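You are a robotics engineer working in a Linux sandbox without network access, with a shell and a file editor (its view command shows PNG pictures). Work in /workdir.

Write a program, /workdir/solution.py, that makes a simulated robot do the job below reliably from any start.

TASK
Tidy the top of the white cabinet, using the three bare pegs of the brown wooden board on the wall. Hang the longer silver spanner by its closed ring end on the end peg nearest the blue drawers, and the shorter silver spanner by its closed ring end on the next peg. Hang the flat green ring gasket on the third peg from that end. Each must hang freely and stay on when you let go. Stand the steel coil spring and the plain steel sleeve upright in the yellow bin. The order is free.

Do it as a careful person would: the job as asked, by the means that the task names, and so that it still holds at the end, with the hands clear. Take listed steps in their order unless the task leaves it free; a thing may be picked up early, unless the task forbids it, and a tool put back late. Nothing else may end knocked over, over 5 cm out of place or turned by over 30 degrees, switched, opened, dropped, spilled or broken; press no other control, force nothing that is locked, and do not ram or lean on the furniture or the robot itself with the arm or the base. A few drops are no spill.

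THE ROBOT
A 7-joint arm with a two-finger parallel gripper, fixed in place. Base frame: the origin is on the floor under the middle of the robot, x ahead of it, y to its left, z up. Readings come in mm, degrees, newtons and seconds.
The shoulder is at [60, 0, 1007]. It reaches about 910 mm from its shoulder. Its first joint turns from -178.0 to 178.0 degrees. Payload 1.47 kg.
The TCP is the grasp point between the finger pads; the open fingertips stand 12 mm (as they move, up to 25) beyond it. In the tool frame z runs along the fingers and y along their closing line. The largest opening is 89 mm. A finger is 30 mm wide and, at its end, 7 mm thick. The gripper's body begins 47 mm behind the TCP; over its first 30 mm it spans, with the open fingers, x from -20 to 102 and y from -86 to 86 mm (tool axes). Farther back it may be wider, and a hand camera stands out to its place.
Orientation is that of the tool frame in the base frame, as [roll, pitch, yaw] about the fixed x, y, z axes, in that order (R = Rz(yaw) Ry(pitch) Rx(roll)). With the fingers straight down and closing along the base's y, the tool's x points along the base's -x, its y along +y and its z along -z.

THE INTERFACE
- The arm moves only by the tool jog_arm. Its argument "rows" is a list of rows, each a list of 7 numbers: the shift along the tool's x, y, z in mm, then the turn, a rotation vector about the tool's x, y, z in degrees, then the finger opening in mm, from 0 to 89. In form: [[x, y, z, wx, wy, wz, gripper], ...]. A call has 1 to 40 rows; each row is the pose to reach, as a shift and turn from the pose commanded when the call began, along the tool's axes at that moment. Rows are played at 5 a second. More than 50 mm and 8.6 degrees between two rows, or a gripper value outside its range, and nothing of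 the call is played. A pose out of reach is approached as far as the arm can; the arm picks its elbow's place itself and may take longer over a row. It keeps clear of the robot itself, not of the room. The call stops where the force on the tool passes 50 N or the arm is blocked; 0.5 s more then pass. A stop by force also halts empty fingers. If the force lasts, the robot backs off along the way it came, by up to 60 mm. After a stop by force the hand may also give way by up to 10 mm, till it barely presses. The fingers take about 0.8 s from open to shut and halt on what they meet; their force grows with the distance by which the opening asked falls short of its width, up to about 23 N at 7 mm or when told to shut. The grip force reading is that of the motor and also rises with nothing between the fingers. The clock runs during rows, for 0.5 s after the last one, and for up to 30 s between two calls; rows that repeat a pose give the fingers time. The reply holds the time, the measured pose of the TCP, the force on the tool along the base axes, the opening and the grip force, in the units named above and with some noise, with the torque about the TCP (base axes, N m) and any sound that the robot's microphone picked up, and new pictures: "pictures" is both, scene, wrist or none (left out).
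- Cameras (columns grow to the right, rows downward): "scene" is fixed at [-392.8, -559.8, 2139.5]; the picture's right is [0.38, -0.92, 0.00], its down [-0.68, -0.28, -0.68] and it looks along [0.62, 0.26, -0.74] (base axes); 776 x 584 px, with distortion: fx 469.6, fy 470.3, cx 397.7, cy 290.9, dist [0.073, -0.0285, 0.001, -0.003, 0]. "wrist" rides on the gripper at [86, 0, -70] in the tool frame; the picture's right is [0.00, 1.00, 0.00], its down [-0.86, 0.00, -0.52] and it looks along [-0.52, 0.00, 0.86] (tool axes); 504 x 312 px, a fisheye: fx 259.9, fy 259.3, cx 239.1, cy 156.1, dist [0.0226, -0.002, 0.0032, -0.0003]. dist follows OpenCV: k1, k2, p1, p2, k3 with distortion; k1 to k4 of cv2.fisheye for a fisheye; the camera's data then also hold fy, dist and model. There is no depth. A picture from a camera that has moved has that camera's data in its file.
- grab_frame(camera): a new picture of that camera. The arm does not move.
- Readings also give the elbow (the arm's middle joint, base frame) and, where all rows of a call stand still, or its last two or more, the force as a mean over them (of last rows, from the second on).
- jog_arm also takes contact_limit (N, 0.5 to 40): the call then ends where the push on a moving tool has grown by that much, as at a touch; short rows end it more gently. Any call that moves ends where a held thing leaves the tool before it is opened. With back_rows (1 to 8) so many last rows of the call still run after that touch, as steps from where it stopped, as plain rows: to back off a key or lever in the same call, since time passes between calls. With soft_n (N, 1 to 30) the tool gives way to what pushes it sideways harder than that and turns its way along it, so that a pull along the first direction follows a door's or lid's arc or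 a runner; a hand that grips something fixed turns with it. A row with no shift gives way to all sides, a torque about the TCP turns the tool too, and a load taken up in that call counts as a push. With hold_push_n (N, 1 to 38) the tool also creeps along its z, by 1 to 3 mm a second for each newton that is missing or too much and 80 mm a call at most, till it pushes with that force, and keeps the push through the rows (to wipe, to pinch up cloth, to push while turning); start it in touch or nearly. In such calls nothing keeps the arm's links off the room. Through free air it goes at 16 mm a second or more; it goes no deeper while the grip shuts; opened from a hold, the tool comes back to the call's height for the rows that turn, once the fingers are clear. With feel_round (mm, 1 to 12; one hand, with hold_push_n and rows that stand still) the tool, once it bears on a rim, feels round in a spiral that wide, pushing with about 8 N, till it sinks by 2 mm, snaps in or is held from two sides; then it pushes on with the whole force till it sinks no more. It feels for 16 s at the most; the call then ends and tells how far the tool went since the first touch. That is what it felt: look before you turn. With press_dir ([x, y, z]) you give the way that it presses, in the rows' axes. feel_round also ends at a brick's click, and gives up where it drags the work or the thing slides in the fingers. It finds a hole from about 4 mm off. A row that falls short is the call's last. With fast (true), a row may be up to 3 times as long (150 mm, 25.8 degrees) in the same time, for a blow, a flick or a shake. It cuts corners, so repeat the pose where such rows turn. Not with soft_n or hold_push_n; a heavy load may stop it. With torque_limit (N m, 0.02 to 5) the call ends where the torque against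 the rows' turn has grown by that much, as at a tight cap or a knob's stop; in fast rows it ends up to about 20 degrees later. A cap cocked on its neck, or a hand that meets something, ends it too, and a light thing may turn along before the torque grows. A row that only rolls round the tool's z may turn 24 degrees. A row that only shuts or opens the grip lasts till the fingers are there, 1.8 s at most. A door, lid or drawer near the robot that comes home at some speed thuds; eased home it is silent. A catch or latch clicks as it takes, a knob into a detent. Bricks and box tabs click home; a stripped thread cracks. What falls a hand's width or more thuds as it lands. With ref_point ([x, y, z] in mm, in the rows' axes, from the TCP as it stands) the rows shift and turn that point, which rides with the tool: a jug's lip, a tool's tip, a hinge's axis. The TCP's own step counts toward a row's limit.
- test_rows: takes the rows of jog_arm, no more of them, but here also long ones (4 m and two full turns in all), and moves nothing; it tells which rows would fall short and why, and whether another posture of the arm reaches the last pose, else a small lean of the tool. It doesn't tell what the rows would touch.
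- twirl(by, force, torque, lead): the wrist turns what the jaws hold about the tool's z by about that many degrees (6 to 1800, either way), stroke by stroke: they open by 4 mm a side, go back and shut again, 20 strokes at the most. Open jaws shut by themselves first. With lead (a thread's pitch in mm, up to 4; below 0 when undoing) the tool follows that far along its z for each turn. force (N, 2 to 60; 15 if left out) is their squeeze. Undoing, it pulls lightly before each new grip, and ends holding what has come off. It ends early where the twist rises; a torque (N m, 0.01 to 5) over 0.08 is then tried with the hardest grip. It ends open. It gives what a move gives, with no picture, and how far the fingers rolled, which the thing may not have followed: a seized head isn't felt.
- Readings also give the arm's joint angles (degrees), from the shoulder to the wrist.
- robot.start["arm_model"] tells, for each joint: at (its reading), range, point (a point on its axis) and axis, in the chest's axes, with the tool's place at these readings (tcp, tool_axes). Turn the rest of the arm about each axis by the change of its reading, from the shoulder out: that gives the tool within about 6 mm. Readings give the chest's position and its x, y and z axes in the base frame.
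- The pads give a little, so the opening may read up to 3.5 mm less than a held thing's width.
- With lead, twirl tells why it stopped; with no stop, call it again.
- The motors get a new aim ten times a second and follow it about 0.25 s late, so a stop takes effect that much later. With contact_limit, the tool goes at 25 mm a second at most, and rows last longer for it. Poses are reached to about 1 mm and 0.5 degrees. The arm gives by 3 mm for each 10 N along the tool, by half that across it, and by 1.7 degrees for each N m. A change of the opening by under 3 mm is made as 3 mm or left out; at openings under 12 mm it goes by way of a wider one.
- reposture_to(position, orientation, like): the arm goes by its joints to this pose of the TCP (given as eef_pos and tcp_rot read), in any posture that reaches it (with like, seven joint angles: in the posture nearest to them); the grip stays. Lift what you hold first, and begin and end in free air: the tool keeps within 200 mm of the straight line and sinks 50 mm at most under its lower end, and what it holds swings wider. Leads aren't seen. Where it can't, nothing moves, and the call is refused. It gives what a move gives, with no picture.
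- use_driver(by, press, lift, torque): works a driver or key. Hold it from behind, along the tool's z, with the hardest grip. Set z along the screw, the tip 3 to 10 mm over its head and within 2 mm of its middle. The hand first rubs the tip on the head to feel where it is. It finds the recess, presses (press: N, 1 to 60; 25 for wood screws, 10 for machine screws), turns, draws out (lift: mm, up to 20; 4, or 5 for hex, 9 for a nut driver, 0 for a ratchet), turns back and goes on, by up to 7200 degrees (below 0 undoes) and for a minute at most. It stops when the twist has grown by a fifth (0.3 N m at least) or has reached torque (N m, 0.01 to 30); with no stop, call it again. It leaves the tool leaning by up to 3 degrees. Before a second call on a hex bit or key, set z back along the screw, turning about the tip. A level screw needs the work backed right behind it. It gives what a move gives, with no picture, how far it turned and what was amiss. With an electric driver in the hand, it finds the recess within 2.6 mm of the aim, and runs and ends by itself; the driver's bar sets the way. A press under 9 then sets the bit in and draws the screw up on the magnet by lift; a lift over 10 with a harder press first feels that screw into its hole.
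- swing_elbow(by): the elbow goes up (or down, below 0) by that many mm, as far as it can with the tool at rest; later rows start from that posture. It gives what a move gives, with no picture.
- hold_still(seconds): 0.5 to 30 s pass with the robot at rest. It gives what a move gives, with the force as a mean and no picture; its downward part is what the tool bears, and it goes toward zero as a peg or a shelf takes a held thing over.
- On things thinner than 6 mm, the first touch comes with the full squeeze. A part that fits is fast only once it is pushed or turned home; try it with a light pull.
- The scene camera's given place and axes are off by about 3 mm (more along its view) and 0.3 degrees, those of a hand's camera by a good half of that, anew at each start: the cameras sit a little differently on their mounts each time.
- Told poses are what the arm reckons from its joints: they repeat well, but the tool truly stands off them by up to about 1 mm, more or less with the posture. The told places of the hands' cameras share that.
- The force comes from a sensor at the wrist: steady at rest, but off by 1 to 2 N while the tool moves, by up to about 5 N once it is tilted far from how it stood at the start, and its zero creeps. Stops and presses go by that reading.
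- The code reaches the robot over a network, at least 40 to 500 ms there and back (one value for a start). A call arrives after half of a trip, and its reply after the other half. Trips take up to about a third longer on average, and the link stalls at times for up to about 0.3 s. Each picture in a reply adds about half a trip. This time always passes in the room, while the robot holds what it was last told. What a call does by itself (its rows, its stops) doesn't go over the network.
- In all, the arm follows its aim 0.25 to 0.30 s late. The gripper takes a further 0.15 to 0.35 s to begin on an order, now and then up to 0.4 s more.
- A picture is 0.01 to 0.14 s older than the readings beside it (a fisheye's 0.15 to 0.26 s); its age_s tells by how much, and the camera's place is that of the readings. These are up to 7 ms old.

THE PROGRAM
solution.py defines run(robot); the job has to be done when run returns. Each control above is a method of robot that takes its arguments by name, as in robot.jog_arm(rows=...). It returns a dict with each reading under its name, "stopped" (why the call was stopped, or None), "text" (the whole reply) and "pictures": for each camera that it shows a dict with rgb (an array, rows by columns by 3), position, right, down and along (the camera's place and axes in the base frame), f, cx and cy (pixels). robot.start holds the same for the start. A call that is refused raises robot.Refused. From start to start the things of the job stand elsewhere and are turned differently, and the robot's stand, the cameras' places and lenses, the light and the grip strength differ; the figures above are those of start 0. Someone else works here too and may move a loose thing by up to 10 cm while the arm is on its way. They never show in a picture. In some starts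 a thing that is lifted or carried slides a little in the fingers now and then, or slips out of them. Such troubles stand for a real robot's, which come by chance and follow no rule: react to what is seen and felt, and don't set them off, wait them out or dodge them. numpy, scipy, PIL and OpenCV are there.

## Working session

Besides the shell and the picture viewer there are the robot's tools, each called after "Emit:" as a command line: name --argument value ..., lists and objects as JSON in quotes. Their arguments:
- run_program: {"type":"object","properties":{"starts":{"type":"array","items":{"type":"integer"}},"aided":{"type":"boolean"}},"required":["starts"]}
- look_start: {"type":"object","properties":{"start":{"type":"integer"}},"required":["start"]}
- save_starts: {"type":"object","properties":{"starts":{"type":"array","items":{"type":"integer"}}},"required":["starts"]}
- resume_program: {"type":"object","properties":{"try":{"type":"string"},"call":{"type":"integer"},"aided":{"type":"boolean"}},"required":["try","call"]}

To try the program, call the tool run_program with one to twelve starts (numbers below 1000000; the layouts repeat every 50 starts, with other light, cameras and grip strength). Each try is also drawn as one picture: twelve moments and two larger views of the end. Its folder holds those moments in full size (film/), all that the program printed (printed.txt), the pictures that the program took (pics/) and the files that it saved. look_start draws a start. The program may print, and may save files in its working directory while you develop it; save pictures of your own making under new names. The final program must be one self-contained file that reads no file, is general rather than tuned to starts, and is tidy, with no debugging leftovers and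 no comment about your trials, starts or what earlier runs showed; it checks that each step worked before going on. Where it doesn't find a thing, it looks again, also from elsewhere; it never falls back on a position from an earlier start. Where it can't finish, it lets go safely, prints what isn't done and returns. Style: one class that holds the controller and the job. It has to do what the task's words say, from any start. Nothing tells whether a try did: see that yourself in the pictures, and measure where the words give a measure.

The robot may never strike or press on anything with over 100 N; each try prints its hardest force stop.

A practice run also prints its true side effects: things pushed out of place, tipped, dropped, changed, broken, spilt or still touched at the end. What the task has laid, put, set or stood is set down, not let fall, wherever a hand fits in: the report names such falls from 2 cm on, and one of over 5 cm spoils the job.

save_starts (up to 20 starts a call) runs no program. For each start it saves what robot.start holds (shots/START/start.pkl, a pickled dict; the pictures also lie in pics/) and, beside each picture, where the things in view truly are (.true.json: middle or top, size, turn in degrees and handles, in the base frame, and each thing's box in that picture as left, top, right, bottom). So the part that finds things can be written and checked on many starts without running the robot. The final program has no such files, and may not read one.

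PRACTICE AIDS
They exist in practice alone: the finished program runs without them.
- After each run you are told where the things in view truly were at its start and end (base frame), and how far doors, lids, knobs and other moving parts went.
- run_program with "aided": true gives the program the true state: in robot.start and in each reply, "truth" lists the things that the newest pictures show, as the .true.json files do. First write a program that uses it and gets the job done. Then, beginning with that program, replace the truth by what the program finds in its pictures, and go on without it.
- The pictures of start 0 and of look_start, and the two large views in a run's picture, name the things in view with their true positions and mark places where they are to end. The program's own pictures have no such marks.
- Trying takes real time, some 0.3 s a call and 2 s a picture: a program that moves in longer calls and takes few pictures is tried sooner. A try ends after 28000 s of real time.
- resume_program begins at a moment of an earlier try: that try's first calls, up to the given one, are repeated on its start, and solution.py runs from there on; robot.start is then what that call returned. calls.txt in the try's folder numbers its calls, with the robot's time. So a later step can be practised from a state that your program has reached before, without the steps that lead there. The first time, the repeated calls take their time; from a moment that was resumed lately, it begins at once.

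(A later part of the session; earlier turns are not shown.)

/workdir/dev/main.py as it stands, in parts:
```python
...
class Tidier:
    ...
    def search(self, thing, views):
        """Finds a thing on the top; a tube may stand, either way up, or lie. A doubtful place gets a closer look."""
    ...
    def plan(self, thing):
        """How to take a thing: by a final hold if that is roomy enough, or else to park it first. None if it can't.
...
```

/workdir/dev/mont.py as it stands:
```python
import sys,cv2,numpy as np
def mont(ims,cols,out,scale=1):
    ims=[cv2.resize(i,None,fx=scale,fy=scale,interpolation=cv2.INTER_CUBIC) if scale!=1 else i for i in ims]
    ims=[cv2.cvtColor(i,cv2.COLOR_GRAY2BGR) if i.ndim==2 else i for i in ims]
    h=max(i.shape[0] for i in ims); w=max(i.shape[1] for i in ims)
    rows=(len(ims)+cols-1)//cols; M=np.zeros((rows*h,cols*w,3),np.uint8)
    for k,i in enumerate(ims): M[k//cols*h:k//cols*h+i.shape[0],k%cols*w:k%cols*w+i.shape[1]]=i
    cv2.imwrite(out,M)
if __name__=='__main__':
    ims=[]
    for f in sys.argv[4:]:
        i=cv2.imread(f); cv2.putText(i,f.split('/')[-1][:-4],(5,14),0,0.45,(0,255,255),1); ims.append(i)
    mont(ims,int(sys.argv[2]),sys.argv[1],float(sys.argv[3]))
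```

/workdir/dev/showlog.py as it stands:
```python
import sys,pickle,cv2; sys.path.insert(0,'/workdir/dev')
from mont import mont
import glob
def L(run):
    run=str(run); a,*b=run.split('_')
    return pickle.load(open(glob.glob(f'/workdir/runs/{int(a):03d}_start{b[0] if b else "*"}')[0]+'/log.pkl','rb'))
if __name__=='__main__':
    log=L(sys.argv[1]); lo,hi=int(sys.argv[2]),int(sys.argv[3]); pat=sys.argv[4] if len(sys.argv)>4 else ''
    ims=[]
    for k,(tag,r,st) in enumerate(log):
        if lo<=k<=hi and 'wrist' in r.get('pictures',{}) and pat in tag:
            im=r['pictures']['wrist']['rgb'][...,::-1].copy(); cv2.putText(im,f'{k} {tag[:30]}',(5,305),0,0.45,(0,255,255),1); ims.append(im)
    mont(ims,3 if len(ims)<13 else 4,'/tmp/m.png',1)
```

```bash
cd /workdir; head -48 runs/048_start109/calls.log | sed 's/>in_halves>sweep//g; s/ real.*//' | cut -c1-200; python - <<'E'
import sys; sys.path.insert(0,'dev')
from showlog import L
from mont import mont
log=L('48_109')
ims=[log[k][1]['pictures']['wrist']['rgb'][...,::-1].copy() for k in range(1,25) if 'wrist' in log[k][1].get('pictures',{})]
mont(ims[:6],2,'/tmp/m.png',1)
E
```

```text
SAY STAGED
1 stand_in_bin>set_down>travel>get_to>sweep>jog jog 5 t 627.6 at [ -26.1 -925.9 1119.7] q [-130  -22   42  126   65   41  -64] F [0.6, -0.6, -3.3] w 42.9  
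2 stand_in_bin>set_down>travel>get_to>sweep rep 0 t 628.6 at [ -25.4 -925.9 1119.8] q [-125  -21   38  126   62   38  -62] F [-0.4, -1.2, -3.4] w 42.9  
3 stand_in_bin>set_down>travel>get_to>sweep rep 0 t 629.6 at [ -10.8 -938.  1135.3] q [-119  -15   32  121   59   40  -64] F [0.1, -0.8, -3.1] w 42.9  
4 stand_in_bin>set_down>travel>get_to>sweep rep 0 t 630.9 at [   3.7 -955.5 1137.3] q [-105   -8   19  116   54   39  -64] F [0.2, -0.9, -3.2] w 42.9  
5 stand_in_bin>set_down>travel>get_to>sweep>jog jog 5 t 632.6 at [  32.7 -992.4 1116.1] q [-104    4   18  106   49   42  -68] F [0.4, -0.5, -3.4] w 42.9  
6 stand_in_bin>set_down>travel>get_to>sweep rep 0 t 633.7 at [  32.9 -992.5 1116.2] q [-104    4   18  106   49   42  -68] F [0.4, -0.6, -3.5] w 42.9  
7 stand_in_bin>set_down>travel>get_to>sweep rep 0 t 634.8 at [   47.  -1011.2  1097.5] q [-96  10   9 100  47  43 -69] F [0.3, -0.7, -3.1] w 42.9  
8 stand_in_bin>set_down>travel>get_to>sweep rep 0 t 635.9 at [   61.8 -1025.6  1073. ] q [-86  15  -2  95  46  45 -72] F [0.2, -0.5, -3.6] w 42.9  
10 stand_in_bin>set_down>watch>look ['wrist']
   slide true [0.6 0.1 0. ] tilt 0
   locate stand_in_bin>set_down>watch>see_again bin 1 0.47 [ 245.2 -987.9  900. ] 98 err [ 0.  -1.7  0. ] 0.3
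11 stand_in_bin>set_down>go_in>jog jog 1 t 638.5 at [   62.5 -1025.6  1073.3] q [-86  15  -2  95  46  45 -72] F [0.6, -0.3, -3.1] w 42.9  
13 stand_in_bin>set_down>go_in>watch>look ['wrist']
   slide true [0.4 0.2 0.2] tilt 0
   locate stand_in_bin>set_down>go_in>watch>see_again bin 1 0.42 [ 245.5 -986.5  900. ] 98 err [ 0.3 -0.3  0. ] 0.3
14 stand_in_bin>set_down>go_in>jog jog 5 t 642.5 at [   91.3 -1023.5  1049.8] q [-84  20  -1  92  46  42 -71] F [0.5, -0.8, -3.3] w 42.9  
16 stand_in_bin>set_down>go_in>watch>look ['wrist']
   slide true [ 0.1 -0.  -0.4] tilt 0
   locate stand_in_bin>set_down>go_in>watch>see_again bin 1 0.48 [ 244.4 -988.4  900. ] 99 err [-0.8 -2.2  0. ] 0.9
17 stand_in_bin>set_down>go_in>jog jog 5 t 646.6 at [  126.6 -1021.7  1043.9] q [-82  26   0  85  45  41 -68] F [0.3, -0.5, -3.0] w 42.6  
19 stand_in_bin>set_down>go_in>watch>look ['wrist']
   slide true [ 0.7  0.3 -4.9] tilt 0
   locate stand_in_bin>set_down>go_in>watch>see_again bin 1 0.54 [ 244.8 -988.1  900. ] 99 err [-0.4 -1.9  0. ] 0.9
20 stand_in_bin>set_down>go_in>jog jog 5 t 650.6 at [  165.9 -1019.9  1043.8] q [-80  32  -1  76  42  42 -64] F [-0.2, -0.4, -3.1] w 42.6  
22 stand_in_bin>set_down>go_in>watch>look ['wrist']
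   TRUTH moved spring [373.0, -752.0, 929.0] [389.0, -762.0, 929.0] tilt 0
   TRUTH moved bin [329.0, -762.0, 935.0] [346.0, -774.0, 935.0] tilt 0
   slide true [ 0.6  0.9 -5.2] tilt 0
   locate stand_in_bin>set_down>go_in>watch>see_again bin 1 0.45 [ 264.9 -985.1  900. ] 101 err [-0.6 -2.4  0. ] 0.3
SAY Setback: the yellow bin is not seen where it was.
23 back_out>jog jog 13 t 655.5 at [   62.7 -1025.1  1073. ] q [-86  15  -2  95  47  45 -72] F [0.6, -1.1, -3.3] w 42.6  
24 survey>look_down>face>get_to>sweep>jog jog 10 t 657.5 at [  29.8 -927.4 1090.9] q [-80   2  -2 107  37  50 -60] F [0.9, -0.3, 0.0] w 33.4 stopped in row 5: the held thing left the tool; the command
SAY Setback: the sleeve left the fingers.
25 open_hand>grip jog 4 t 659.6 at [  29.7 -927.6 1090.7] q [-80   2  -2 107  37  50 -60] F [0.4, -0.4, 0.0] w 0.0  
26 open_hand>grip jog 4 t 662.1 at [  29.7 -927.6 1090.7] q [-80   2  -2 107  37  50 -60] F [0.3, -0.3, 0.1] w 88.9  
27 survey>look_down>face>get_to>sweep rep 0 t 663.7 at [ -42.8 -820.  1169.7] q [-84 -23   5 121  38  57 -55] F [0.4, -0.6, 0.2] w 88.9  
28 survey>look_down>face>get_to>sweep rep 0 t 664.9 at [ -80.1 -768.5 1180.4] q [-86 -35   8 128  38  59 -51] F [0.6, -0.7, 0.4] w 88.9  
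29 survey>look_down>face>get_to>sweep rep 0 t 666.0 at [-113.  -725.8 1166.7] q [-92 -47  15 135  40  63 -50] F [0.5, -0.7, 0.2] w 88.9  
31 survey>look_down>look ['wrist']
   fit survey>see_fingers 0.54 [ 0.2 -0.2 -0.2]
32 survey>look_down>face>get_to>sweep rep 0 t 669.7 at [ -97.6 -668.6 1035.2] q [-101  -25   55  121   -3   78  -39] F [0.6, -1.0, 0.5] w 88.9  
33 survey>look_down>face>get_to>sweep rep 0 t 673.0 at [  12.8 -691.5 1108.8] q [-10 -33 -38 140 -91  22  80] F [0.6, -0.9, 0.6] w 88.9  
35 survey>look_down>look ['wrist']
   fit survey>see_fingers 0.59 [0.  0.2 0. ]
36 survey>look_down>face>get_to>sweep rep 0 t 676.5 at [   3.  -853.2 1112.5] q [-11 -34 -56 134 -88  17  65] F [0.3, -0.7, 0.1] w 88.9  
38 survey>look_down>look ['wrist']
   fit survey>see_fingers 0.61 [ 0.   0.  -0.5]
```

View /tmp/m.png

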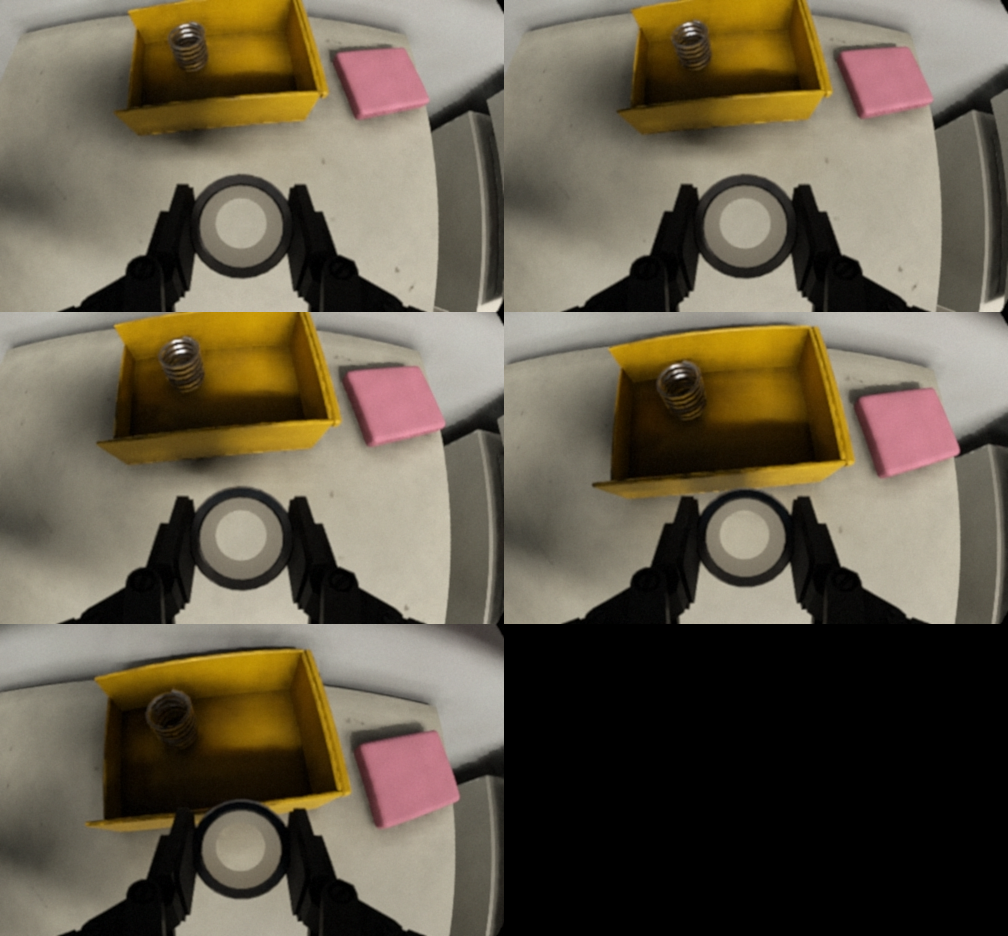

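```bash
cd /workdir; python - <<'E'
import glob,re
tot=0
for f in sorted(glob.glob('runs/*/calls.log')):
    L=open(f).read().split('\n'); plan=''
    for i,l in enumerate(L):
        if l.startswith('PLAN'): plan=l
        if re.search(r'(sleeve|spring) left the fingers',l):
            m=L[i-1]; k='sleeve' if 'sleeve' in l else 'spring'; out='?'
            for n in L[i:]:
                if 'survey>search '+k in n: out=(re.search(r'tilt \d+/(\d+)',n) or [0,'?'])[1]; break
            print(f.split('/')[1],plan[5:32],'|',re.sub(r'>in_halves>sweep|stand_in_bin>set_down>|travel>get_to>| q \[.*?\]| F \[.*?\]| t \S+','',m)[:82],'=>',out)
E
```

```text
016_start13 coil spring tilt 40 cost 8  | 231 survey>look_down>face>travel>sweep rep 0 at [  -7.9 -696.  1128.3] w 11.6 the  => ?
016_start14 coil spring tilt 40 cost 12 | 168 take>back_out>jog jog 26 at [  185.1 -1014.3   994.2] w 30.4 stopped in row 8: => ?
016_start5 sleeve tilt 35 cost 7 merit | 174 take>back_out>jog jog 24 at [ 100.3 -718.8 1030. ] w 27.6 stopped in row 16: t => ?
016_start5 coil spring tilt 35 cost 4  | 218 travel>sweep rep 0 at [   33.9 -1059.1  1069.4] w 25.6 the held thing left the => ?
016_start5 coil spring tilt 22 cost 3  | 258 take>back_out>jog jog 12 at [  82.9 -936.9 1039.7] w 30.0 stopped in row 12: t => ?
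016_start8 coil spring tilt 40 cost 5  | 229 back_out>jog jog 16 at [ 141.5 -926.3 1031.9] w 15.9 stopped in row 9: the hel => ?
016_start8 sleeve tilt 56 cost 14 meri | 268 take>back_out>jog jog 33 at [ 236.6 -707.8 1025.7] w 17.1 stopped in row 12: t => ?
016_start8 sleeve tilt 56 cost 7 merit | 307 take>back_out>jog jog 22 at [ 146.6 -739.1 1025.3] w 29.1 stopped in row 15: t => ?
017_start13 sleeve tilt 35  cost 7 meri | 195 take>back_out>jog jog 23 at [ 170.7 -621.4 1000.9] w 9.2 stopped in row 7: the => 0
017_start13 sleeve tilt 35  cost 7 meri | 234 take>back_out>jog jog 21 at [  97.4 -616.6 1031.8] w 31.2 stopped in row 14: t => 94
017_start13 coil spring tilt 35  cost 7 | 282 travel>sweep rep 0 at [   18.7 -1064.   1059.4] w 21.2 the held thing left the => 90
017_start13 sleeve tilt 65 LYING cost 0 | 327 park>set_down>travel>sweep>sweep rep 0 at [  56.7 -836.8 1105.3] w 22.8 the he => 94
017_start13 coil spring tilt 90e LYING  | 437 park>set_down>travel>sweep>sweep rep 0 at [  -20.9 -1155.7  1033.5] w 14.8 the => 90
017_start5 sleeve tilt 35  cost 7 meri | 153 travel>sweep rep 0 at [   7.6 -980.1 1087.4] w 27.1 the held thing left the to => 94
019_start13 coil spring tilt 40  cost 8 | 238 survey>look_down>face>travel>sweep>sweep rep 0 at [   5.5 -709.8 1129.4] w 20. => 0
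019_start8 sleeve tilt 45  cost 6 meri | 194 take>back_out>jog jog 31 at [ 110.6 -794.1 1027.9] w 25.2 stopped in row 25: t => 94
020_start15 sleeve tilt 35  cost 7 meri | 154 take>back_out>jog jog 20 at [ 107.1 -685.6 1031.7] w 24.3 stopped in row 11: t => 0
020_start15 sleeve tilt 22  cost 6 meri | 186 take>back_out>jog jog 17 at [  54.8 -654.  1049. ] w 26.0 stopped in row 13: t => 94
020_start16 sleeve tilt 50  cost 9 meri | 145 take>back_out>jog jog 31 at [  92.8 -727.5 1055. ] w 0.0 stopped in row 28: th => 94
020_start16 coil spring tilt 40  cost 5 | 180 take>back_out>jog jog 30 at [  92.  -797.2 1038.3] w 31.9 stopped in row 30: t => 90
020_start16 coil spring tilt 90e LYING  | 245 park>set_down>go_in>jog jog 7 at [ -75.4 -762.1 1019.3] w 39.1 stopped in row  => 90
020_start16 sleeve tilt 135 LYING cost  | 335 park>set_down>sweep>sweep rep 0 at [  19.7 -713.7 1036.7] w 9.6 the held thing => 89
021_start23 coil spring tilt 29  cost 1 | 218 go_in>jog jog 20 at [ 136.9 -987.8 1018.9] w 27.6 stopped in row 15: the held  => 90
021_start24 sleeve tilt 35  cost 4 meri | 203 take>back_out>jog jog 16 at [  64.  -811.5 1050.8] w 30.5 stopped in row 14: t => 0
022_start13 sleeve tilt 35  cost 7 meri | 212 sweep rep 0 at [  23.9 -890.5 1065. ] w 18.0 the held thing left the tool; the => 0
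022_start23 coil spring tilt 29  cost 1 | 174 take>back_out>jog jog 11 at [ -25.2 -988.3 1026.2] w 25.6 stopped in row 7: th => 90
022_start26 sleeve tilt 50  cost 11 mer | 485 sweep rep 0 at [   4.4 -850.  1102.9] w 17.2 the held thing left the tool; the => 94
022_start26 sleeve tilt 105f LYING cost | 533 park>set_down>go_in>jog jog 6 at [ -97.7 -819.2 1019.9] w 32.8 stopped in row  => 180
029_start23 coil spring tilt 65 LYING c | 124 take>back_out>jog jog 11 at [ -40.8 -913.  1035.1] w 22.8 stopped in row 11: t => 90
030_start57 sleeve tilt 29  cost 4 meri | 154 take>back_out>jog jog 15 at [  82.4 -784.9 1024.2] w 30.7 stopped in row 9: th => 94
030_start57 coil spring tilt 40  cost 5 | 246 take>back_out>jog jog 27 at [  96.2 -805.1 1030.2] w 31.1 stopped in row 25: t => 90
030_start57 coil spring tilt 120f LYING | 282 park>set_down>sweep>sweep rep 0 at [ -47.2 -791.9 1076.2] w 24.1 the held thin => 180
030_start61 coil spring tilt 45  cost 9 | 190 take>back_out>jog jog 28 at [ 244.7 -798.4  986. ] w 20.8 stopped in row 5: th => 0
030_start61 coil spring tilt 45  cost 1 | 222 take>back_out>jog jog 27 at [ 216.6 -806.1 1008.3] w 24.8 stopped in row 8: th => 90
040_start39 coil spring tilt 35  cost 4 | 87 go_in>jog jog 10 at [   41.3 -1112.   1011.3] w 36.4 stopped in row 5: the held => 0
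040_start39 sleeve tilt 50  cost 9 meri | 148 take>back_out>jog jog 27 at [ 238.4 -675.8 1009.4] w 36.4 stopped in row 6: th => 0
041_start87 sleeve tilt 50  cost 9 meri | 216 sweep>jog jog 10 at [  26.8 -846.9 1062.3] w 36.0 stopped in row 9: the held t => 94
047_start106 coil spring tilt 40  cost 5 | 198 take>back_out>jog jog 28 at [ 163.5 -880.8 1019.1] w 33.7 stopped in row 18: t => 90
047_start106 coil spring tilt 90e LYING  | 265 park>set_down>sweep>jog jog 10 at [ -76.4 -644.3 1039.9] w 39.6 stopped in row => 90
047_start109 sleeve tilt 45  cost 9 meri | 248 sweep>jog jog 10 at [   9.6 -946.4 1082.7] w 33.4 stopped in row 10: the held  => 94
047_start109 sleeve tilt 45  cost 9 meri | 343 back_out>jog jog 21 at [   61.1 -1024.6  1074.5] w 33.4 stopped in row 21: the => 94
048_start109  | 24 survey>look_down>face>get_to>sweep>jog jog 10 at [  29.8 -927.4 1090.9] w 33.4  => 94
```

```bash
cd /workdir; ls; wc -l src/*; cat src/a_head.py; cat src/c_motion.py
```

```text
dev
pics
runs
shots
solution.py
src
start0
  209 src/a_head.py
  178 src/b_vision.py
  390 src/c_motion.py
  422 src/d_see.py
  313 src/e_plan.py
  275 src/f_job.py
 1787 total
"""Tidies the white cabinet: spanners and gasket onto the pegs, spring and sleeve into the bin.

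Everything is reckoned in the room frame, in mm and degrees. Its origin is on the floor under the
root of the end peg; x runs along the board towards the blue drawers, y into the board, z up.
The cameras find that frame and the loose things. Each path is checked against a model of the arm,
the hand, the load and the room before the arm is sent along it.
"""
from functools import cache
from itertools import product
from types import SimpleNamespace as Record

import cv2
import numpy as np
from scipy.ndimage import map_coordinates
from scipy.optimize import least_squares
from scipy.spatial.transform import Rotation

X, Y, UP = np.eye(3)
AS_IT_IS = np.zeros((1, 3)), np.eye(3)[None]

# The fixed furniture, as (lowest corner, highest corner).
TOP = 900.0
BOARD = ((-716, 1, 1199), (66, 14, 1459))
DRAWERS = ((138, -1418, 1200), (372, -458, 1800))
HANDLES = ((100, -1395, 1241), (140, -480, 1740))
CABINET = ((-186, -1284, 0), (363, -585, TOP))
CABINET_FRONT = ((-255, -1284, 0), (-186, -585, 875))
WALLS = (((-2000, 20, 0), (600, 300, 2500)), ((372, -2500, 0), (700, 300, 2500)))

# A peg is a level rod that ends in a lip, which is bent up by 45 degrees.
PEG_PITCH, PEG_HEIGHT, PEG_RADIUS, PEG_SHANK, PEG_LIP = 130.0, 1400.0, 4.0, 69.5, 22.0
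LIP_WAY = (Y - UP) / np.sqrt(2)
PEG_TIPS = np.array([(-peg * PEG_PITCH, -PEG_SHANK, PEG_HEIGHT) for peg in range(3)]) - PEG_LIP * LIP_WAY

# Where the gasket's middle passes, from the peg's bend: level over the lip, then down to keep the fingers off it.
GASKET_COURSE = ((0, -58, 8), (0, -48, 8), (0, -37, 8), (0, 0, 4), (0, 12, -8), (0, 30, -14))

# The bin's outer half sizes, its heights and its wall. Its own x runs towards its low front.
BIN = Record(length=100.0, width=70.0, height=70.0, front=42.0, wall=4.0, lip=8.0)

# Capsules round the arm's links when all joints read zero: link, two ends from the shoulder, radius.
LINKS = ((2, (0, 75, 0), (0, 70, 110), 52), (2, (0, 70, 110), (0, 0, 170), 48),
         (3, (0, 0, 170), (52, 25, 293), 50), (3, (52, 25, 293), (52, -55, 293), 50),
         (4, (52, -62, 293), (-25, -58, 365), 46), (4, (-25, -58, 365), (-25, 0, 375), 47),
         (4, (-25, 0, 375), (-25, 0, 490), 45), (5, (-25, 0, 490), (-25, -45, 570), 42),
         (5, (-25, -45, 570), (-25, -45, 635), 40), (6, (-25, -35, 635), (-25, 25, 635), 43),
         (6, (-25, 10, 635), (-101, 0, 635), 43), (6, (-101, 0, 635), (-101, 0, 725), 40),
         (6, (-25, 10, 640), (-90, 0, 700), 40))

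# The hand's camera and its line of sight, in the tool frame.
CAMERA_AT, CAMERA_WAY = np.array([86.0, 0, -70]), np.array([-0.516, 0, 0.856])

# Where the hand's camera is aimed to see all of the top: x, y, its distance, and the tool's tilt.
STATIONS = ((-20, -720, 380, 35), (170, -720, 370, 62), (170, -930, 370, 62), (120, -1120, 380, 62),
            (-20, -980, 380, 40))

# The space over the top in which the hand is turned level before it takes a load out over the floor.
TURNING_ROOM = ((-90, -1000, 1050), (70, -680, 1250))

# The farthest that the wrist gets from the shoulder.
REACH = 720.0

# Holds on a standing tube: how far under its top, which point of the pads lies there, and the cost.
UPRIGHT_HOLDS = ((18, (0, 0, 8), 0), (9, (0, 0, 12), 3), (6, (-6, 0, 13), 7))

# Holds on a lying tube: the tool's tilt from the tube's axis, and its roll. At a roll of 90 it takes the two ends.
LYING_HOLDS = (*product((56, 65, 75, 90, 105, 120, 135, 145, 155), [0]), (90, 90), (90, -90),
               *product((22, 29, 36, 45, 60, 75, 90, 105, 120, 130), [180]))

# How many random holds are weighed as well, for a tube that lies with little room round it.
TIGHT_HOLDS = 400

# Merits are counted in mm of clearance.
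LEAST_GAP, GOOD_GAP, EASY, PARKING_COST = 3.0, 14.0, 28.0, 8.0

# The jaws are asked for so much less than a thing's width. That is their full force, yet they don't snap shut
# on a thing that slips, which would flick it away.
SQUEEZE = 10.5

# How far a thing that has slipped but is still caught in the fingers may dangle beyond them.
DANGLE = 90.0

MOST_SETBACKS, MOST_MISSES, MOST_VAIN_SURVEYS = 30, 7, 3


class Setback(Exception):
    """A step did not work; the text says what was seen or felt."""


def unit(vector):
    return np.asarray(vector, float) / np.linalg.norm(vector, axis=-1, keepdims=True)


def heading(degrees):
    """Level unit vectors at these angles from x."""
    angle = np.radians(degrees)
    return np.stack([np.cos(angle), np.sin(angle), 0 * angle], -1)


def bearing(vector):
    return np.degrees(np.arctan2(vector[1], vector[0]))


def turn(axis, degrees):
    return Rotation.from_rotvec(unit(axis) * np.radians(degrees)).as_matrix()


def aim(z, x):
    """The frame with this z whose x lies nearest to the given one."""
    z = unit(z)
    x = unit(x - np.dot(x, z) * z)
    return np.column_stack([x, np.cross(z, x), z])


def leaning(azimuth, tilt):
    """The tool frame that leans from straight down towards the azimuth, camera uppermost."""
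    return turn(UP, azimuth) @ turn(-Y, tilt) * (1, -1, -1)


def axes_of(thing):
    """A thing's own axes. A tube's z runs from its foot to its top; where it lies, its x points down."""
    return turn(UP, thing.yaw) @ turn(Y, thing.tilt)


def lies(tilt):
    """Whether a tube with this tilt lies on its side; at 180 it stands on its head."""
    return 0 < tilt < 180


def facing_board(pitch):
    """The frame whose z points at the board and down by the pitch, with x uppermost."""
    return leaning(90, 90 - pitch)


def in_steps(poses, step, angle):
    """The poses after the first, with so many put between that no step is longer than given."""
    steps = []
    for (start, first), (end, last) in zip(poses, poses[1:]):
        twist = Rotation.from_matrix(first.T @ last).as_rotvec()
        count = int(np.ceil(max(np.linalg.norm(end - start) / step,
                                np.degrees(np.linalg.norm(twist)) / angle, 1e-6)))
        steps += [(start + (end - start) * part, first @ Rotation.from_rotvec(twist * part).as_matrix())
                  for part in np.arange(1, count + 1) / count]
    return steps


def capsule(start, end, radius):
    """A row of balls (x, y, z, radius) from start to end."""
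    count = int(np.linalg.norm(np.subtract(end, start)) / radius * 1.2) + 2
    return np.column_stack([np.linspace(start, end, count), np.full(count, radius)])


def prism(middle, half, yaw=0.0, rounding=0.0):
    """An upright block, grown sideways by the rounding."""
    return [*middle, *half, np.radians(yaw), rounding]


def block(corners, grown=0.0):
    low, high = np.array(corners, float)
    return prism((low + high) / 2, (high - low) / 2 + grown)


def gaps(points, prisms):
    """The signed distance from each point to the nearest of the prisms; 120 if it is more."""
    prisms = np.array(prisms, np.float32)
    low, high = points.reshape(-1, 3).min(0), points.reshape(-1, 3).max(0)
    sine, extent = np.abs(np.sin(prisms[:, 6:7])), prisms[:, 3:6] + prisms[:, 7:]
    extent = extent + sine * prisms[:, [4, 3, 5]] + 120
    near = ((prisms[:, :3] + extent > low) & (prisms[:, :3] - extent < high)).all(1)
    x, y, z, half_x, half_y, half_z, yaw, rounding = prisms[near].T
    points = points.astype(np.float32)[..., None, :]
    dx, dy = points[..., 0] - x, points[..., 1] - y
    along = np.abs(dx * np.cos(yaw) + dy * np.sin(yaw)) - half_x
    across = np.abs(dy * np.cos(yaw) - dx * np.sin(yaw)) - half_y

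    def join(a, b):
        return np.sqrt(np.maximum(a, 0) ** 2 + np.maximum(b, 0) ** 2) + np.minimum(np.maximum(a, b), 0)

    return join(join(along, across) - rounding, np.abs(points[..., 2] - z) - half_z).min(-1, initial=120)


def inside_top(points):
    """How far points are inside the edges of the cabinet's top, as seen from above."""
    low, high = np.array(CABINET)[:, :2]
    return np.minimum(points[..., :2] - low, high - points[..., :2]).min(-1)


def fingertip(opening):
    """How far the fingertips stand beyond the TCP; they swing on links of 55 mm."""
    return np.sqrt(55.0 ** 2 - (opening / 2 - 9) ** 2) - 30


@cache
def hand_balls(opening):
    """Balls that fill the wrist, the gripper and its camera, in the tool frame."""
    tip, half = fingertip(opening), opening / 2
    finger = [capsule((-11.5, half + 3.5, tip - back), (11.5, half + 3.5, tip - back), 3.5) for back in (3, 8)]
    finger += [capsule((x, half + 7, tip - 16), (x, half + 7, tip - 42), 7.5) for x in (-8.5, 0, 8.5)]
    for x in (-6, 6):
        knuckle = (x, half + 43 - 0.11 * opening, tip - 65 - 0.16 * opening)
        finger += [capsule((x, half + 9, tip - 44), knuckle, 9), capsule(knuckle, (x, 45, -88), 9)]
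    finger = np.vstack(finger)
    body = [capsule((x, -43, -54), (x, 43, -54), 9) for x in (-11, 11)]
    body += [capsule((0, radius - 54, z), (0, 54 - radius, z), radius)
             for z, radius in ((-68, 23), (-88, 28), (-110, 33), (-135, 39), (-165, 41))]
    body.append(capsule((0, 0, -190), (0, 0, -247), 40))
    camera = [capsule((86, 0, -70), (90, 0, -76), 20), capsule((35, 0, -130), (80, 0, -85), 8)]
    return np.vstack([finger, finger * (1, -1, 1, 1), *body, *camera])


class Tidier:
    """The arm's controller and the job."""

    def __init__(self, robot):
        self.robot = robot
        self.reading = robot.start
        self.opening = 89.0
        self.load, self.lost = None, None
        self.way_back = []
        self.random = np.random.default_rng(0)
        self.base_at, self.base_axes = np.zeros(3), np.eye(3)
        self.mount, self.asides = np.zeros(6), []
        self.tips = PEG_TIPS.copy()
        self.board_views, self.clutter = [], []
        self.surveys, self.vain_surveys, self.stale = 0, 0, True
        self.bin = Record(name="yellow bin", kind="bin", clear=0.40)
        self.long = Record(name="longer spanner", kind="spanner", clear=0.48, peg=0, span=242.0, outer=21.6,
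                           inner=13.3, jaw=26.5, width=23.0, height=7.0, hold=74.0, balance=138.0,
                           pitches=(20, 14, 8, 3))
        self.short = Record(name="shorter spanner", kind="spanner", clear=0.48, peg=1, span=164.0, outer=14.6,
                            inner=9.0, jaw=18.0, width=15.5, height=6.0, hold=68.0, balance=93.0,
                            pitches=(24, 20, 16))
        self.gasket = Record(name="ring gasket", kind="gasket", clear=0.45, peg=2, outer=55.0, inner=30.0,
                             width=28.0, height=3.0, pitches=(-24, -16, -8, 0, 8))
        self.sleeve = Record(name="sleeve", kind="tube", clear=0.41, outer=21.5, inner=17.0, foot=26.0,
                             width=44.0, height=70.0, lying=93.7, coils=())
        self.spring = Record(name="coil spring", kind="tube", clear=0.34, outer=21.5, inner=16.5, foot=21.5,
                             width=44.0, height=50.0, lying=90.0, coils=(5, 15, 25, 35, 45))
        self.things = [self.long, self.short, self.gasket, self.sleeve, self.spring]
        for thing in self.things + [self.bin]:
            thing.at, thing.yaw, thing.tilt = None, 0.0, 0.0
            thing.done, thing.takes, thing.misses, thing.left_at = False, 0, 0, None
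        self.learn_arm(robot.start["arm_model"], robot.start["chest position"])

    # ---------------------------------------------------------------- the arm's model

    def learn_arm(self, model, chest):
        """Takes over the joints' axes, and puts the links' balls where they are at the model's readings."""
        self.model_angles, self.limits = np.array(model["at"]), np.array(model["range"])
        self.pivots, self.axes = np.array(model["point"]) + chest, unit(model["axis"])
        self.crosses = np.cross(np.eye(3), self.axes[:, None])[:, None]
        self.model_tool = np.array(model["tcp"]) + chest, np.array(model["tool_axes"]).T
        self.limits[3, 0], self.limits[5] = 26, (-70, 150)
        turns, shifts = self.links(np.zeros((1, 7)))
        self.link_balls = []
        for link, start, end, radius in LINKS:
            balls = capsule(start, end, radius)
            balls[:, :3] = (balls[:, :3] + self.pivots[1] - shifts[link][0]) @ turns[link][0]
            self.link_balls.append((link, balls))

    def links(self, joints):
        """For each link, the turns and shifts that take it from the model into the room, per posture."""
        angles = np.radians(joints - self.model_angles).T[..., None, None]
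        steps = np.eye(3) + np.sin(angles) * self.crosses + (1 - np.cos(angles)) * (self.crosses @ self.crosses)
        turns, shifts = np.empty((8, len(joints), 3, 3)), np.empty((8, len(joints), 3))
        turns[0], shifts[0] = self.base_axes, self.base_at
        for link, (step, pivot) in enumerate(zip(steps, self.pivots)):
            turns[link + 1] = turns[link] @ step
            shifts[link + 1] = shifts[link] + (turns[link] - turns[link + 1]) @ pivot
        return turns, shifts

    def tool(self, turns, shifts):
        return turns[7] @ self.model_tool[0] + shifts[7], turns[7] @ self.model_tool[1]

    def solve(self, joints, pose, rounds):
        """Brings each posture to the pose by the least joint motion, as the arm does; tells which got there."""
        for _ in range(rounds):
            turns, shifts = self.links(joints)
            at, frame = self.tool(turns, shifts)
            left = pose[1] @ frame.transpose(0, 2, 1)
            sines = (left - left.transpose(0, 2, 1))[:, (2, 0, 1), (1, 2, 0)] / 2
            sine = np.linalg.norm(sines, axis=1, keepdims=True) + 1e-9
            twist = sines / sine * np.arctan2(sine, (np.trace(left, 0, 1, 2)[:, None] - 1) / 2)
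            error = np.hstack([pose[0] - at, 200 * twist])
            reached = np.linalg.norm(error, axis=1) < 1.0
            if reached.all():
                break
            axes = np.einsum("knij,kj->nki", turns[:7], self.axes)
            pivots = np.einsum("knij,kj->nki", turns[:7], self.pivots) + shifts[:7].transpose(1, 0, 2)
            effect = np.concatenate([np.cross(axes, at[:, None] - pivots), 200 * axes], 2)
            weights = np.linalg.solve(effect.transpose(0, 2, 1) @ effect + 50 * np.eye(6), error[..., None])
            step = np.degrees(effect @ weights)[..., 0]
            step /= np.maximum(1, np.abs(step).max(1, keepdims=True) / 20)
            joints = np.clip(joints + step, self.limits[:, 0] + 9, self.limits[:, 1] - 9)
        return joints, reached

    def wrist(self, pose):
        """Where the wrist is for a pose of the tool: from the shoulder, in the base's axes."""
        return self.base_axes.T @ (pose[0] - 247 * pose[1][:, 2] - self.base_at) - self.pivots[1]

    def postures(self, pose):
        """Different postures that reach the pose with the elbow up."""
        wrist = self.wrist(pose)
< truncated lines 319-346 >
...und.append(prism((-peg * PEG_PITCH, -43, PEG_HEIGHT - 15), (5 + 25 * (peg > 2), 45, 35)))
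        if self.bin.at is not None:
            found += self.bin_walls()
        for thing in self.things:
            if thing.name in without or thing.at is None:
                continue
            axis = axes_of(thing)[:, 2]
            middle = thing.at + axis * thing.height / 2
            if lies(thing.tilt):
                found.append(prism(middle, (thing.height / 2, thing.foot, thing.foot), thing.yaw))
            elif thing.kind == "tube":
                found.append(prism(middle, (0, 0, thing.height / 2), 0, thing.outer + 1))
                found.append(prism(thing.at + axis * 3, (0, 0, 3), 0, thing.foot))
            elif thing.done:
                drop = getattr(thing, "span", 0) / 2
                found.append(prism(thing.at - UP * drop, (thing.outer + 8, 25, drop + thing.outer + 8)))
            else:
                found.append(prism(thing.at + UP * 3, (0, 0, 4), 0, thing.outer))
                if thing.kind == "spanner":
                    jaw = thing.at - thing.span * heading(thing.yaw) + UP * 3
                    found.append(prism(jaw, (0, 0, 4), 0, thing.jaw))
                    found.append(prism((thing.at + jaw) / 2, (thing.span / 2, thing.width / 2, 5), thing.yaw))
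        return found

    def bin_walls(self):
        axes, half = turn(UP, self.bin.yaw), BIN.wall / 2
        walls = [((0, side * (BIN.width - half)), (BIN.length, half), BIN.height) for side in (-1, 1)]
        walls.append(((BIN.length - half, 0), (half, BIN.width), BIN.front))
        walls.append(((half - BIN.length - BIN.lip / 2, 0), (half + BIN.lip / 2, BIN.width), BIN.height))
        return [prism(self.bin.at + axes @ (*at, height / 2), (*size, height / 2), self.bin.yaw)
                for at, size, height in walls]

    @staticmethod
    def hand_gap(poses, balls, prisms):
        """The least gap that balls which ride on the tool keep, for each pose."""
        at, frames = np.array([pose[0] for pose in poses]), np.array([pose[1] for pose in poses])
        return (gaps(at[:, None] + balls[:, :3] @ frames.transpose(0, 2, 1), prisms) - balls[:, 3]).min(1)

    def arm_gap(self, joints, prisms, balls=None):
        """The least gap of the arm, and of balls that ride on the tool, for each posture."""
        turns, shifts = self.links(joints)
        points = [shifts[link][:, None] + row[:, :3] @ turns[link].transpose(0, 2, 1)
                  for link, row in self.link_balls]
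        radii = np.concatenate([row[:, 3] for _, row in self.link_balls])
        gap = (gaps(np.concatenate(points, 1), prisms) - radii).min(1)
        if balls is None:
            return gap
        at, frames = self.tool(turns, shifts)
        column = prism(self.base_at + self.base_axes @ self.pivots[0] - UP * 400, (0, 0, 560), rounding=140)
        carried = gaps(at[:, None] + balls[:, :3] @ frames.transpose(0, 2, 1), prisms + [column])
        return np.minimum(gap, (carried - balls[:, 3]).min(1))

    def best_posture(self, path, prisms, starts=None):
        """The merit and the posture from which the arm best follows the path; None if it can't.

        Without postures to start from, the path is worked back from its end, where it is tightest.
        """
        steps = in_steps(path if starts is not None else path[::-1], 25, 8)
        course = [starts if starts is not None else self.postures(path[-1])]
        for pose in steps:
            if not len(course[-1]):
                return None
            joints, reached = self.solve(course[-1], pose, 6)
            reached &= np.abs(joints - course[-1]).max(1) < 25
            course = [passed[reached] for passed in course + [joints]]
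        if not len(course[-1]):
            return None
        course = np.array(course if starts is not None else course[::-1])
        gap = self.arm_gap(course.reshape(-1, 7), prisms).reshape(course.shape[:2]).min(0)
        merit = (np.minimum(gap, GOOD_GAP) - self.strain(course).max(0)
                 - 0.006 * np.abs(course[0] - self.joints).sum(1))
        best = np.argmax(np.where(gap >= LEAST_GAP, merit, -np.inf))
        if gap[best] < LEAST_GAP:
            return None
        return Record(merit=merit[best], joints=course[0, best], last=course[-1, best])

    def detours(self, start, goal, raised, count=600):
        """Random postures between two, the shortest detours first. Half keep the tool near the straight line.

        If the fingers are to stay raised, they are so in all, and the other half are over the top.
        """
        (first, last), ends = self.tool(*self.links(np.array([start, goal])))
        part = np.clip(self.random.uniform(-0.2, 1.2, (count, 1)), 0, 1)
        spread = self.random.uniform(3, 45, (count, 1))
        vias = start + (goal - start) * part + spread * self.random.normal(size=(count, 7))
        at, frames = self.tool(*self.links(vias))
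        at[::2] = (first + (last - first) * part + 60 * self.random.normal(size=(count, 3)))[::2]
        if raised:
            at[1::2] = self.random.uniform(*TURNING_ROOM, (count // 2, 3))
            rise = np.arcsin(ends[:, 2, 2].max()) - np.arcsin(frames[:, 2, 2:])
            rise += self.random.uniform(-0.08, 0.35, (count, 1))
            frames = Rotation.from_rotvec(unit(np.cross(frames[..., 2], UP)) * rise).as_matrix() @ frames
        vias = np.clip(self.solve(vias, (at, frames), 8)[0], self.limits[:, 0] + 15, self.limits[:, 1] - 15)
        return vias[np.argsort(sum(np.linalg.norm(vias - joints, axis=1) + 0.3 * np.linalg.norm(at - end, axis=1)
                                   for joints, end in ((start, first), (goal, last))))]

    def route(self, start, goal, prisms, balls, raised, depth=2):
        """Postures between which straight joint motions keep clear, ending with the goal; None if none is found.

        With raised, the fingers point much lower than at the higher end only where the tool is well over the top.
        """
        ends = self.arm_gap(np.array([start, goal]), prisms, balls)
        at, frames = self.tool(*self.links(np.array([start, goal])))
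        margin, rise = np.clip(inside_top(at).max() - 10, 30, 90), frames[:, 2, 2].max() - 0.12

        def secure(course):
            at, frames = self.tool(*self.links(course))
            return (frames[:, 2, 2] >= rise) | (inside_top(at) > margin) | (not raised)

        def clear(a, b):
            course = np.linspace(a, b, int(np.abs(b - a).sum() / 4) + 2)
            needed = np.full(len(course), 25.0)
            for end, gap in zip((start, goal), ends):
                needed = np.minimum(needed, gap - 2 + 0.4 * np.abs(course - end).sum(1))
            return secure(course).all() and all((self.arm_gap(course[part], prisms, balls) >= needed[part]).all()
                                                for part in (slice(0, None, 5), slice(None)))

        if clear(start, goal):
            return [goal]
        vias, reachable = self.detours(start, goal, raised), []
        for via in vias[(self.arm_gap(vias, prisms, balls) > 30) & secure(vias)][:300]:
            if clear(start, via):
                if clear(via, goal):
                    return [via, goal]
                reachable.append(via)
        for via in reachable[:3] if depth else ():
            rest = self.route(via, goal, prisms, balls, raised, depth - 1)
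            if rest:
                return [via] + rest
        return None

    # ---------------------------------------------------------------- moving

    @property
    def joints(self):
        return np.array(self.reading["joint angles"])

    @property
    def pose(self):
        frame = Rotation.from_euler("xyz", self.reading["tcp_rot"], degrees=True).as_matrix()
        return self.base_at + self.base_axes @ self.reading["eef_pos"], self.base_axes @ frame

    def carried_balls(self):
        balls = hand_balls(round(self.reading["gripper_width"]))
        return np.vstack([balls, self.load.hold.balls]) if self.load else balls

    def call(self, control, **arguments):
        """Runs a control of the robot and tells why it stopped, if it did. A lost load is a setback."""
        self.reading = getattr(self.robot, control)(**arguments)
        stopped, width = self.reading["stopped"], self.reading["gripper_width"]
        if self.load and (abs(width - self.load.width) > 6 or abs(width - self.opening) < 1
                          or "left the tool" in (stopped or "")):
            self.lost, self.load = self.load, None
            self.lost.thing.left_at = self.pose[0]
            raise Setback(f"the {self.lost.thing.name} left the fingers")
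        return stopped

    def pressing(self, press):
        """The arguments that make the fingers bear on the top with so many N during a call, if any."""
        return {"hold_push_n": press, "press_dir": (-self.pose[1][2]).tolist()} if press else {}

    def jog(self, poses, step=35.0, feel=None, press=None):
        """Moves the tool in straight lines. With feel (N) it ends at a touch, and tells whether there was one."""
        steps = in_steps([self.pose] + list(poses), step, 7)
        limit = {"contact_limit": feel} if feel else self.pressing(press)
        for first in range(0, len(steps), 40):
            at, frame = self.pose
            rows = [[*frame.T @ (to - at), *Rotation.from_matrix(frame.T @ turned).as_rotvec(degrees=True),
                     self.opening] for to, turned in steps[first:first + 40]]
            stopped = self.call("jog_arm", rows=np.array(rows).tolist(), **limit)
            if stopped and feel:
                return True
            if stopped or np.linalg.norm(self.pose[0] - steps[first:first + 40][-1][0]) > 8:
                raise Setback(f"the arm fell short of its aim ({stopped or 'no stop was told'})")
        return False

    def shift(self, offset, **how):
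        at, frame = self.pose
        return self.jog([(at + offset, frame)], **how)

    def settle(self, pose):
        """Goes to a pose nearby and takes up what the arm's play leaves of the way."""
        self.jog([pose], step=15)
        if np.linalg.norm(self.pose[0] - pose[0]) > 1.0:
            self.jog([pose])

    def grip(self, opening, press=None):
        """Opens or shuts the fingers and tells their opening then. With press (N) they bear on the top meanwhile."""
        before, self.opening = [0, 0, 0, 0, 0, 0, self.opening], float(opening)
        rows = [[0, 0, 0, 0, 0, 0, self.opening]] * 4
        self.call("jog_arm", rows=[before] * 4 * bool(press) + rows, **self.pressing(press))
        return self.reading["gripper_width"]

    def get_to(self, goal):
        """Takes the arm to a posture by a route that keeps clear, and tells whether it got there.

        If it can, it passes higher over the top than anything that stands there. Between the top and the pegs,
        fingers with a load are kept raised, so that it can't slide off them to the floor.
        """
        at, frames = self.tool(*self.links(np.array([self.joints, goal])))
        raised = self.load and frames[:, 2, 2].max() > 0 and inside_top(at).max() > 0
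        cover = block((CABINET[0], (*CABINET[1][:2], TOP + 55)))
        for lifted, high in product((True, False) if raised else (False,), (True, True, False, False, False)):
            if self.off_posture(goal) < 1.5:
                return True
            prisms, balls = self.obstacles(), self.carried_balls()
            if high and self.arm_gap(np.array([self.joints, goal]), [cover], balls).min() > 15:
                prisms.append(cover)
            route = self.route(self.joints, goal, prisms, balls, lifted)
            if route and all(self.sweep(posture) for posture in route):
                return True
        return False

    def travel(self, goal):
        if not self.get_to(goal):
            raise Setback("no clear way was found for the arm")

    def sweep(self, goal, depth=7):
        """A straight joint motion; tells whether the arm made it.

        It goes in parts in which the tool keeps near a line and no joint sinks much more than the tool does.
        A load is carried slowly along the same course, in parts in which the arm keeps near its postures.
        """
        def in_halves():
            return depth > 0 and self.sweep((start + goal) / 2, depth - 1) and self.sweep(goal, depth - 1)

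        start = self.joints
        turns, shifts = self.links(np.linspace(start, goal, 21))
        at, frames = self.tool(turns, shifts)
        heights = np.einsum("knj,kj->nk", turns[:7, :, 2], self.pivots) + shifts[:7, :, 2].T
        floor = min(at[0, 2], at[-1, 2])
        if (np.linalg.norm(np.cross(at - at[0], unit(at[-1] - at[0] + 1e-6)), axis=1).max() > 120
                or at[:, 2].min() < floor - 30 or (heights[0] - heights).max() > 65 + at[0, 2] - floor
                or np.abs(goal - start).max() > 150):
            return in_halves()
        length, poses = np.linalg.norm(np.diff(at, axis=0), axis=1).sum(), list(zip(at, frames))[4::4]
        if self.load and length > 40:
            followed = length < 350 and self.best_posture([self.pose] + poses, self.obstacles(), start[None])
            if not followed or np.abs(followed.last - goal).max() > 15:
                return in_halves()
            self.jog(poses, step=25)
        angles = Rotation.from_matrix(self.base_axes.T @ frames[-1]).as_euler("xyz", degrees=True)
        try:
            stopped = self.call("reposture_to", position=(self.base_axes.T @ (at[-1] - self.base_at)).tolist(),
                                orientation=angles.tolist(), like=goal.tolist())
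        except self.robot.Refused:
            return np.abs(goal - start).max() > 25 and in_halves()
        if stopped:
            raise Setback(f"the arm was stopped on its way ({stopped})")
        return self.off_posture(goal) < 10

    def off_posture(self, goal):
        """How far the joints are from a posture. Under an upright upper arm, the first and third act as one."""
        off = self.joints - goal
        return np.abs([off[0] + off[2], off[0] * np.sin(np.radians(goal[1])), off[1], *off[3:]]).max()

    def face(self, target, distance, leanings):
        """Points the hand's camera at a target, by the best of some (azimuth, tilt); tells whether any would do."""
        prisms, best = self.obstacles(), None
        for rank, (azimuth, tilt) in enumerate(leanings):
            frame = leaning(azimuth, tilt)
            pose = target - frame @ (CAMERA_AT + CAMERA_WAY * distance), frame
            posture = self.best_posture([pose], prisms)
            if posture and self.arm_gap(posture.joints[None], prisms, self.carried_balls())[0] > 25:
                if not best or posture.merit - rank > best[0]:
                    best = posture.merit - rank, posture.joints
                if best[0] > GOOD_GAP - 5 - rank:
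                    break
        return bool(best) and self.get_to(best[1])
```

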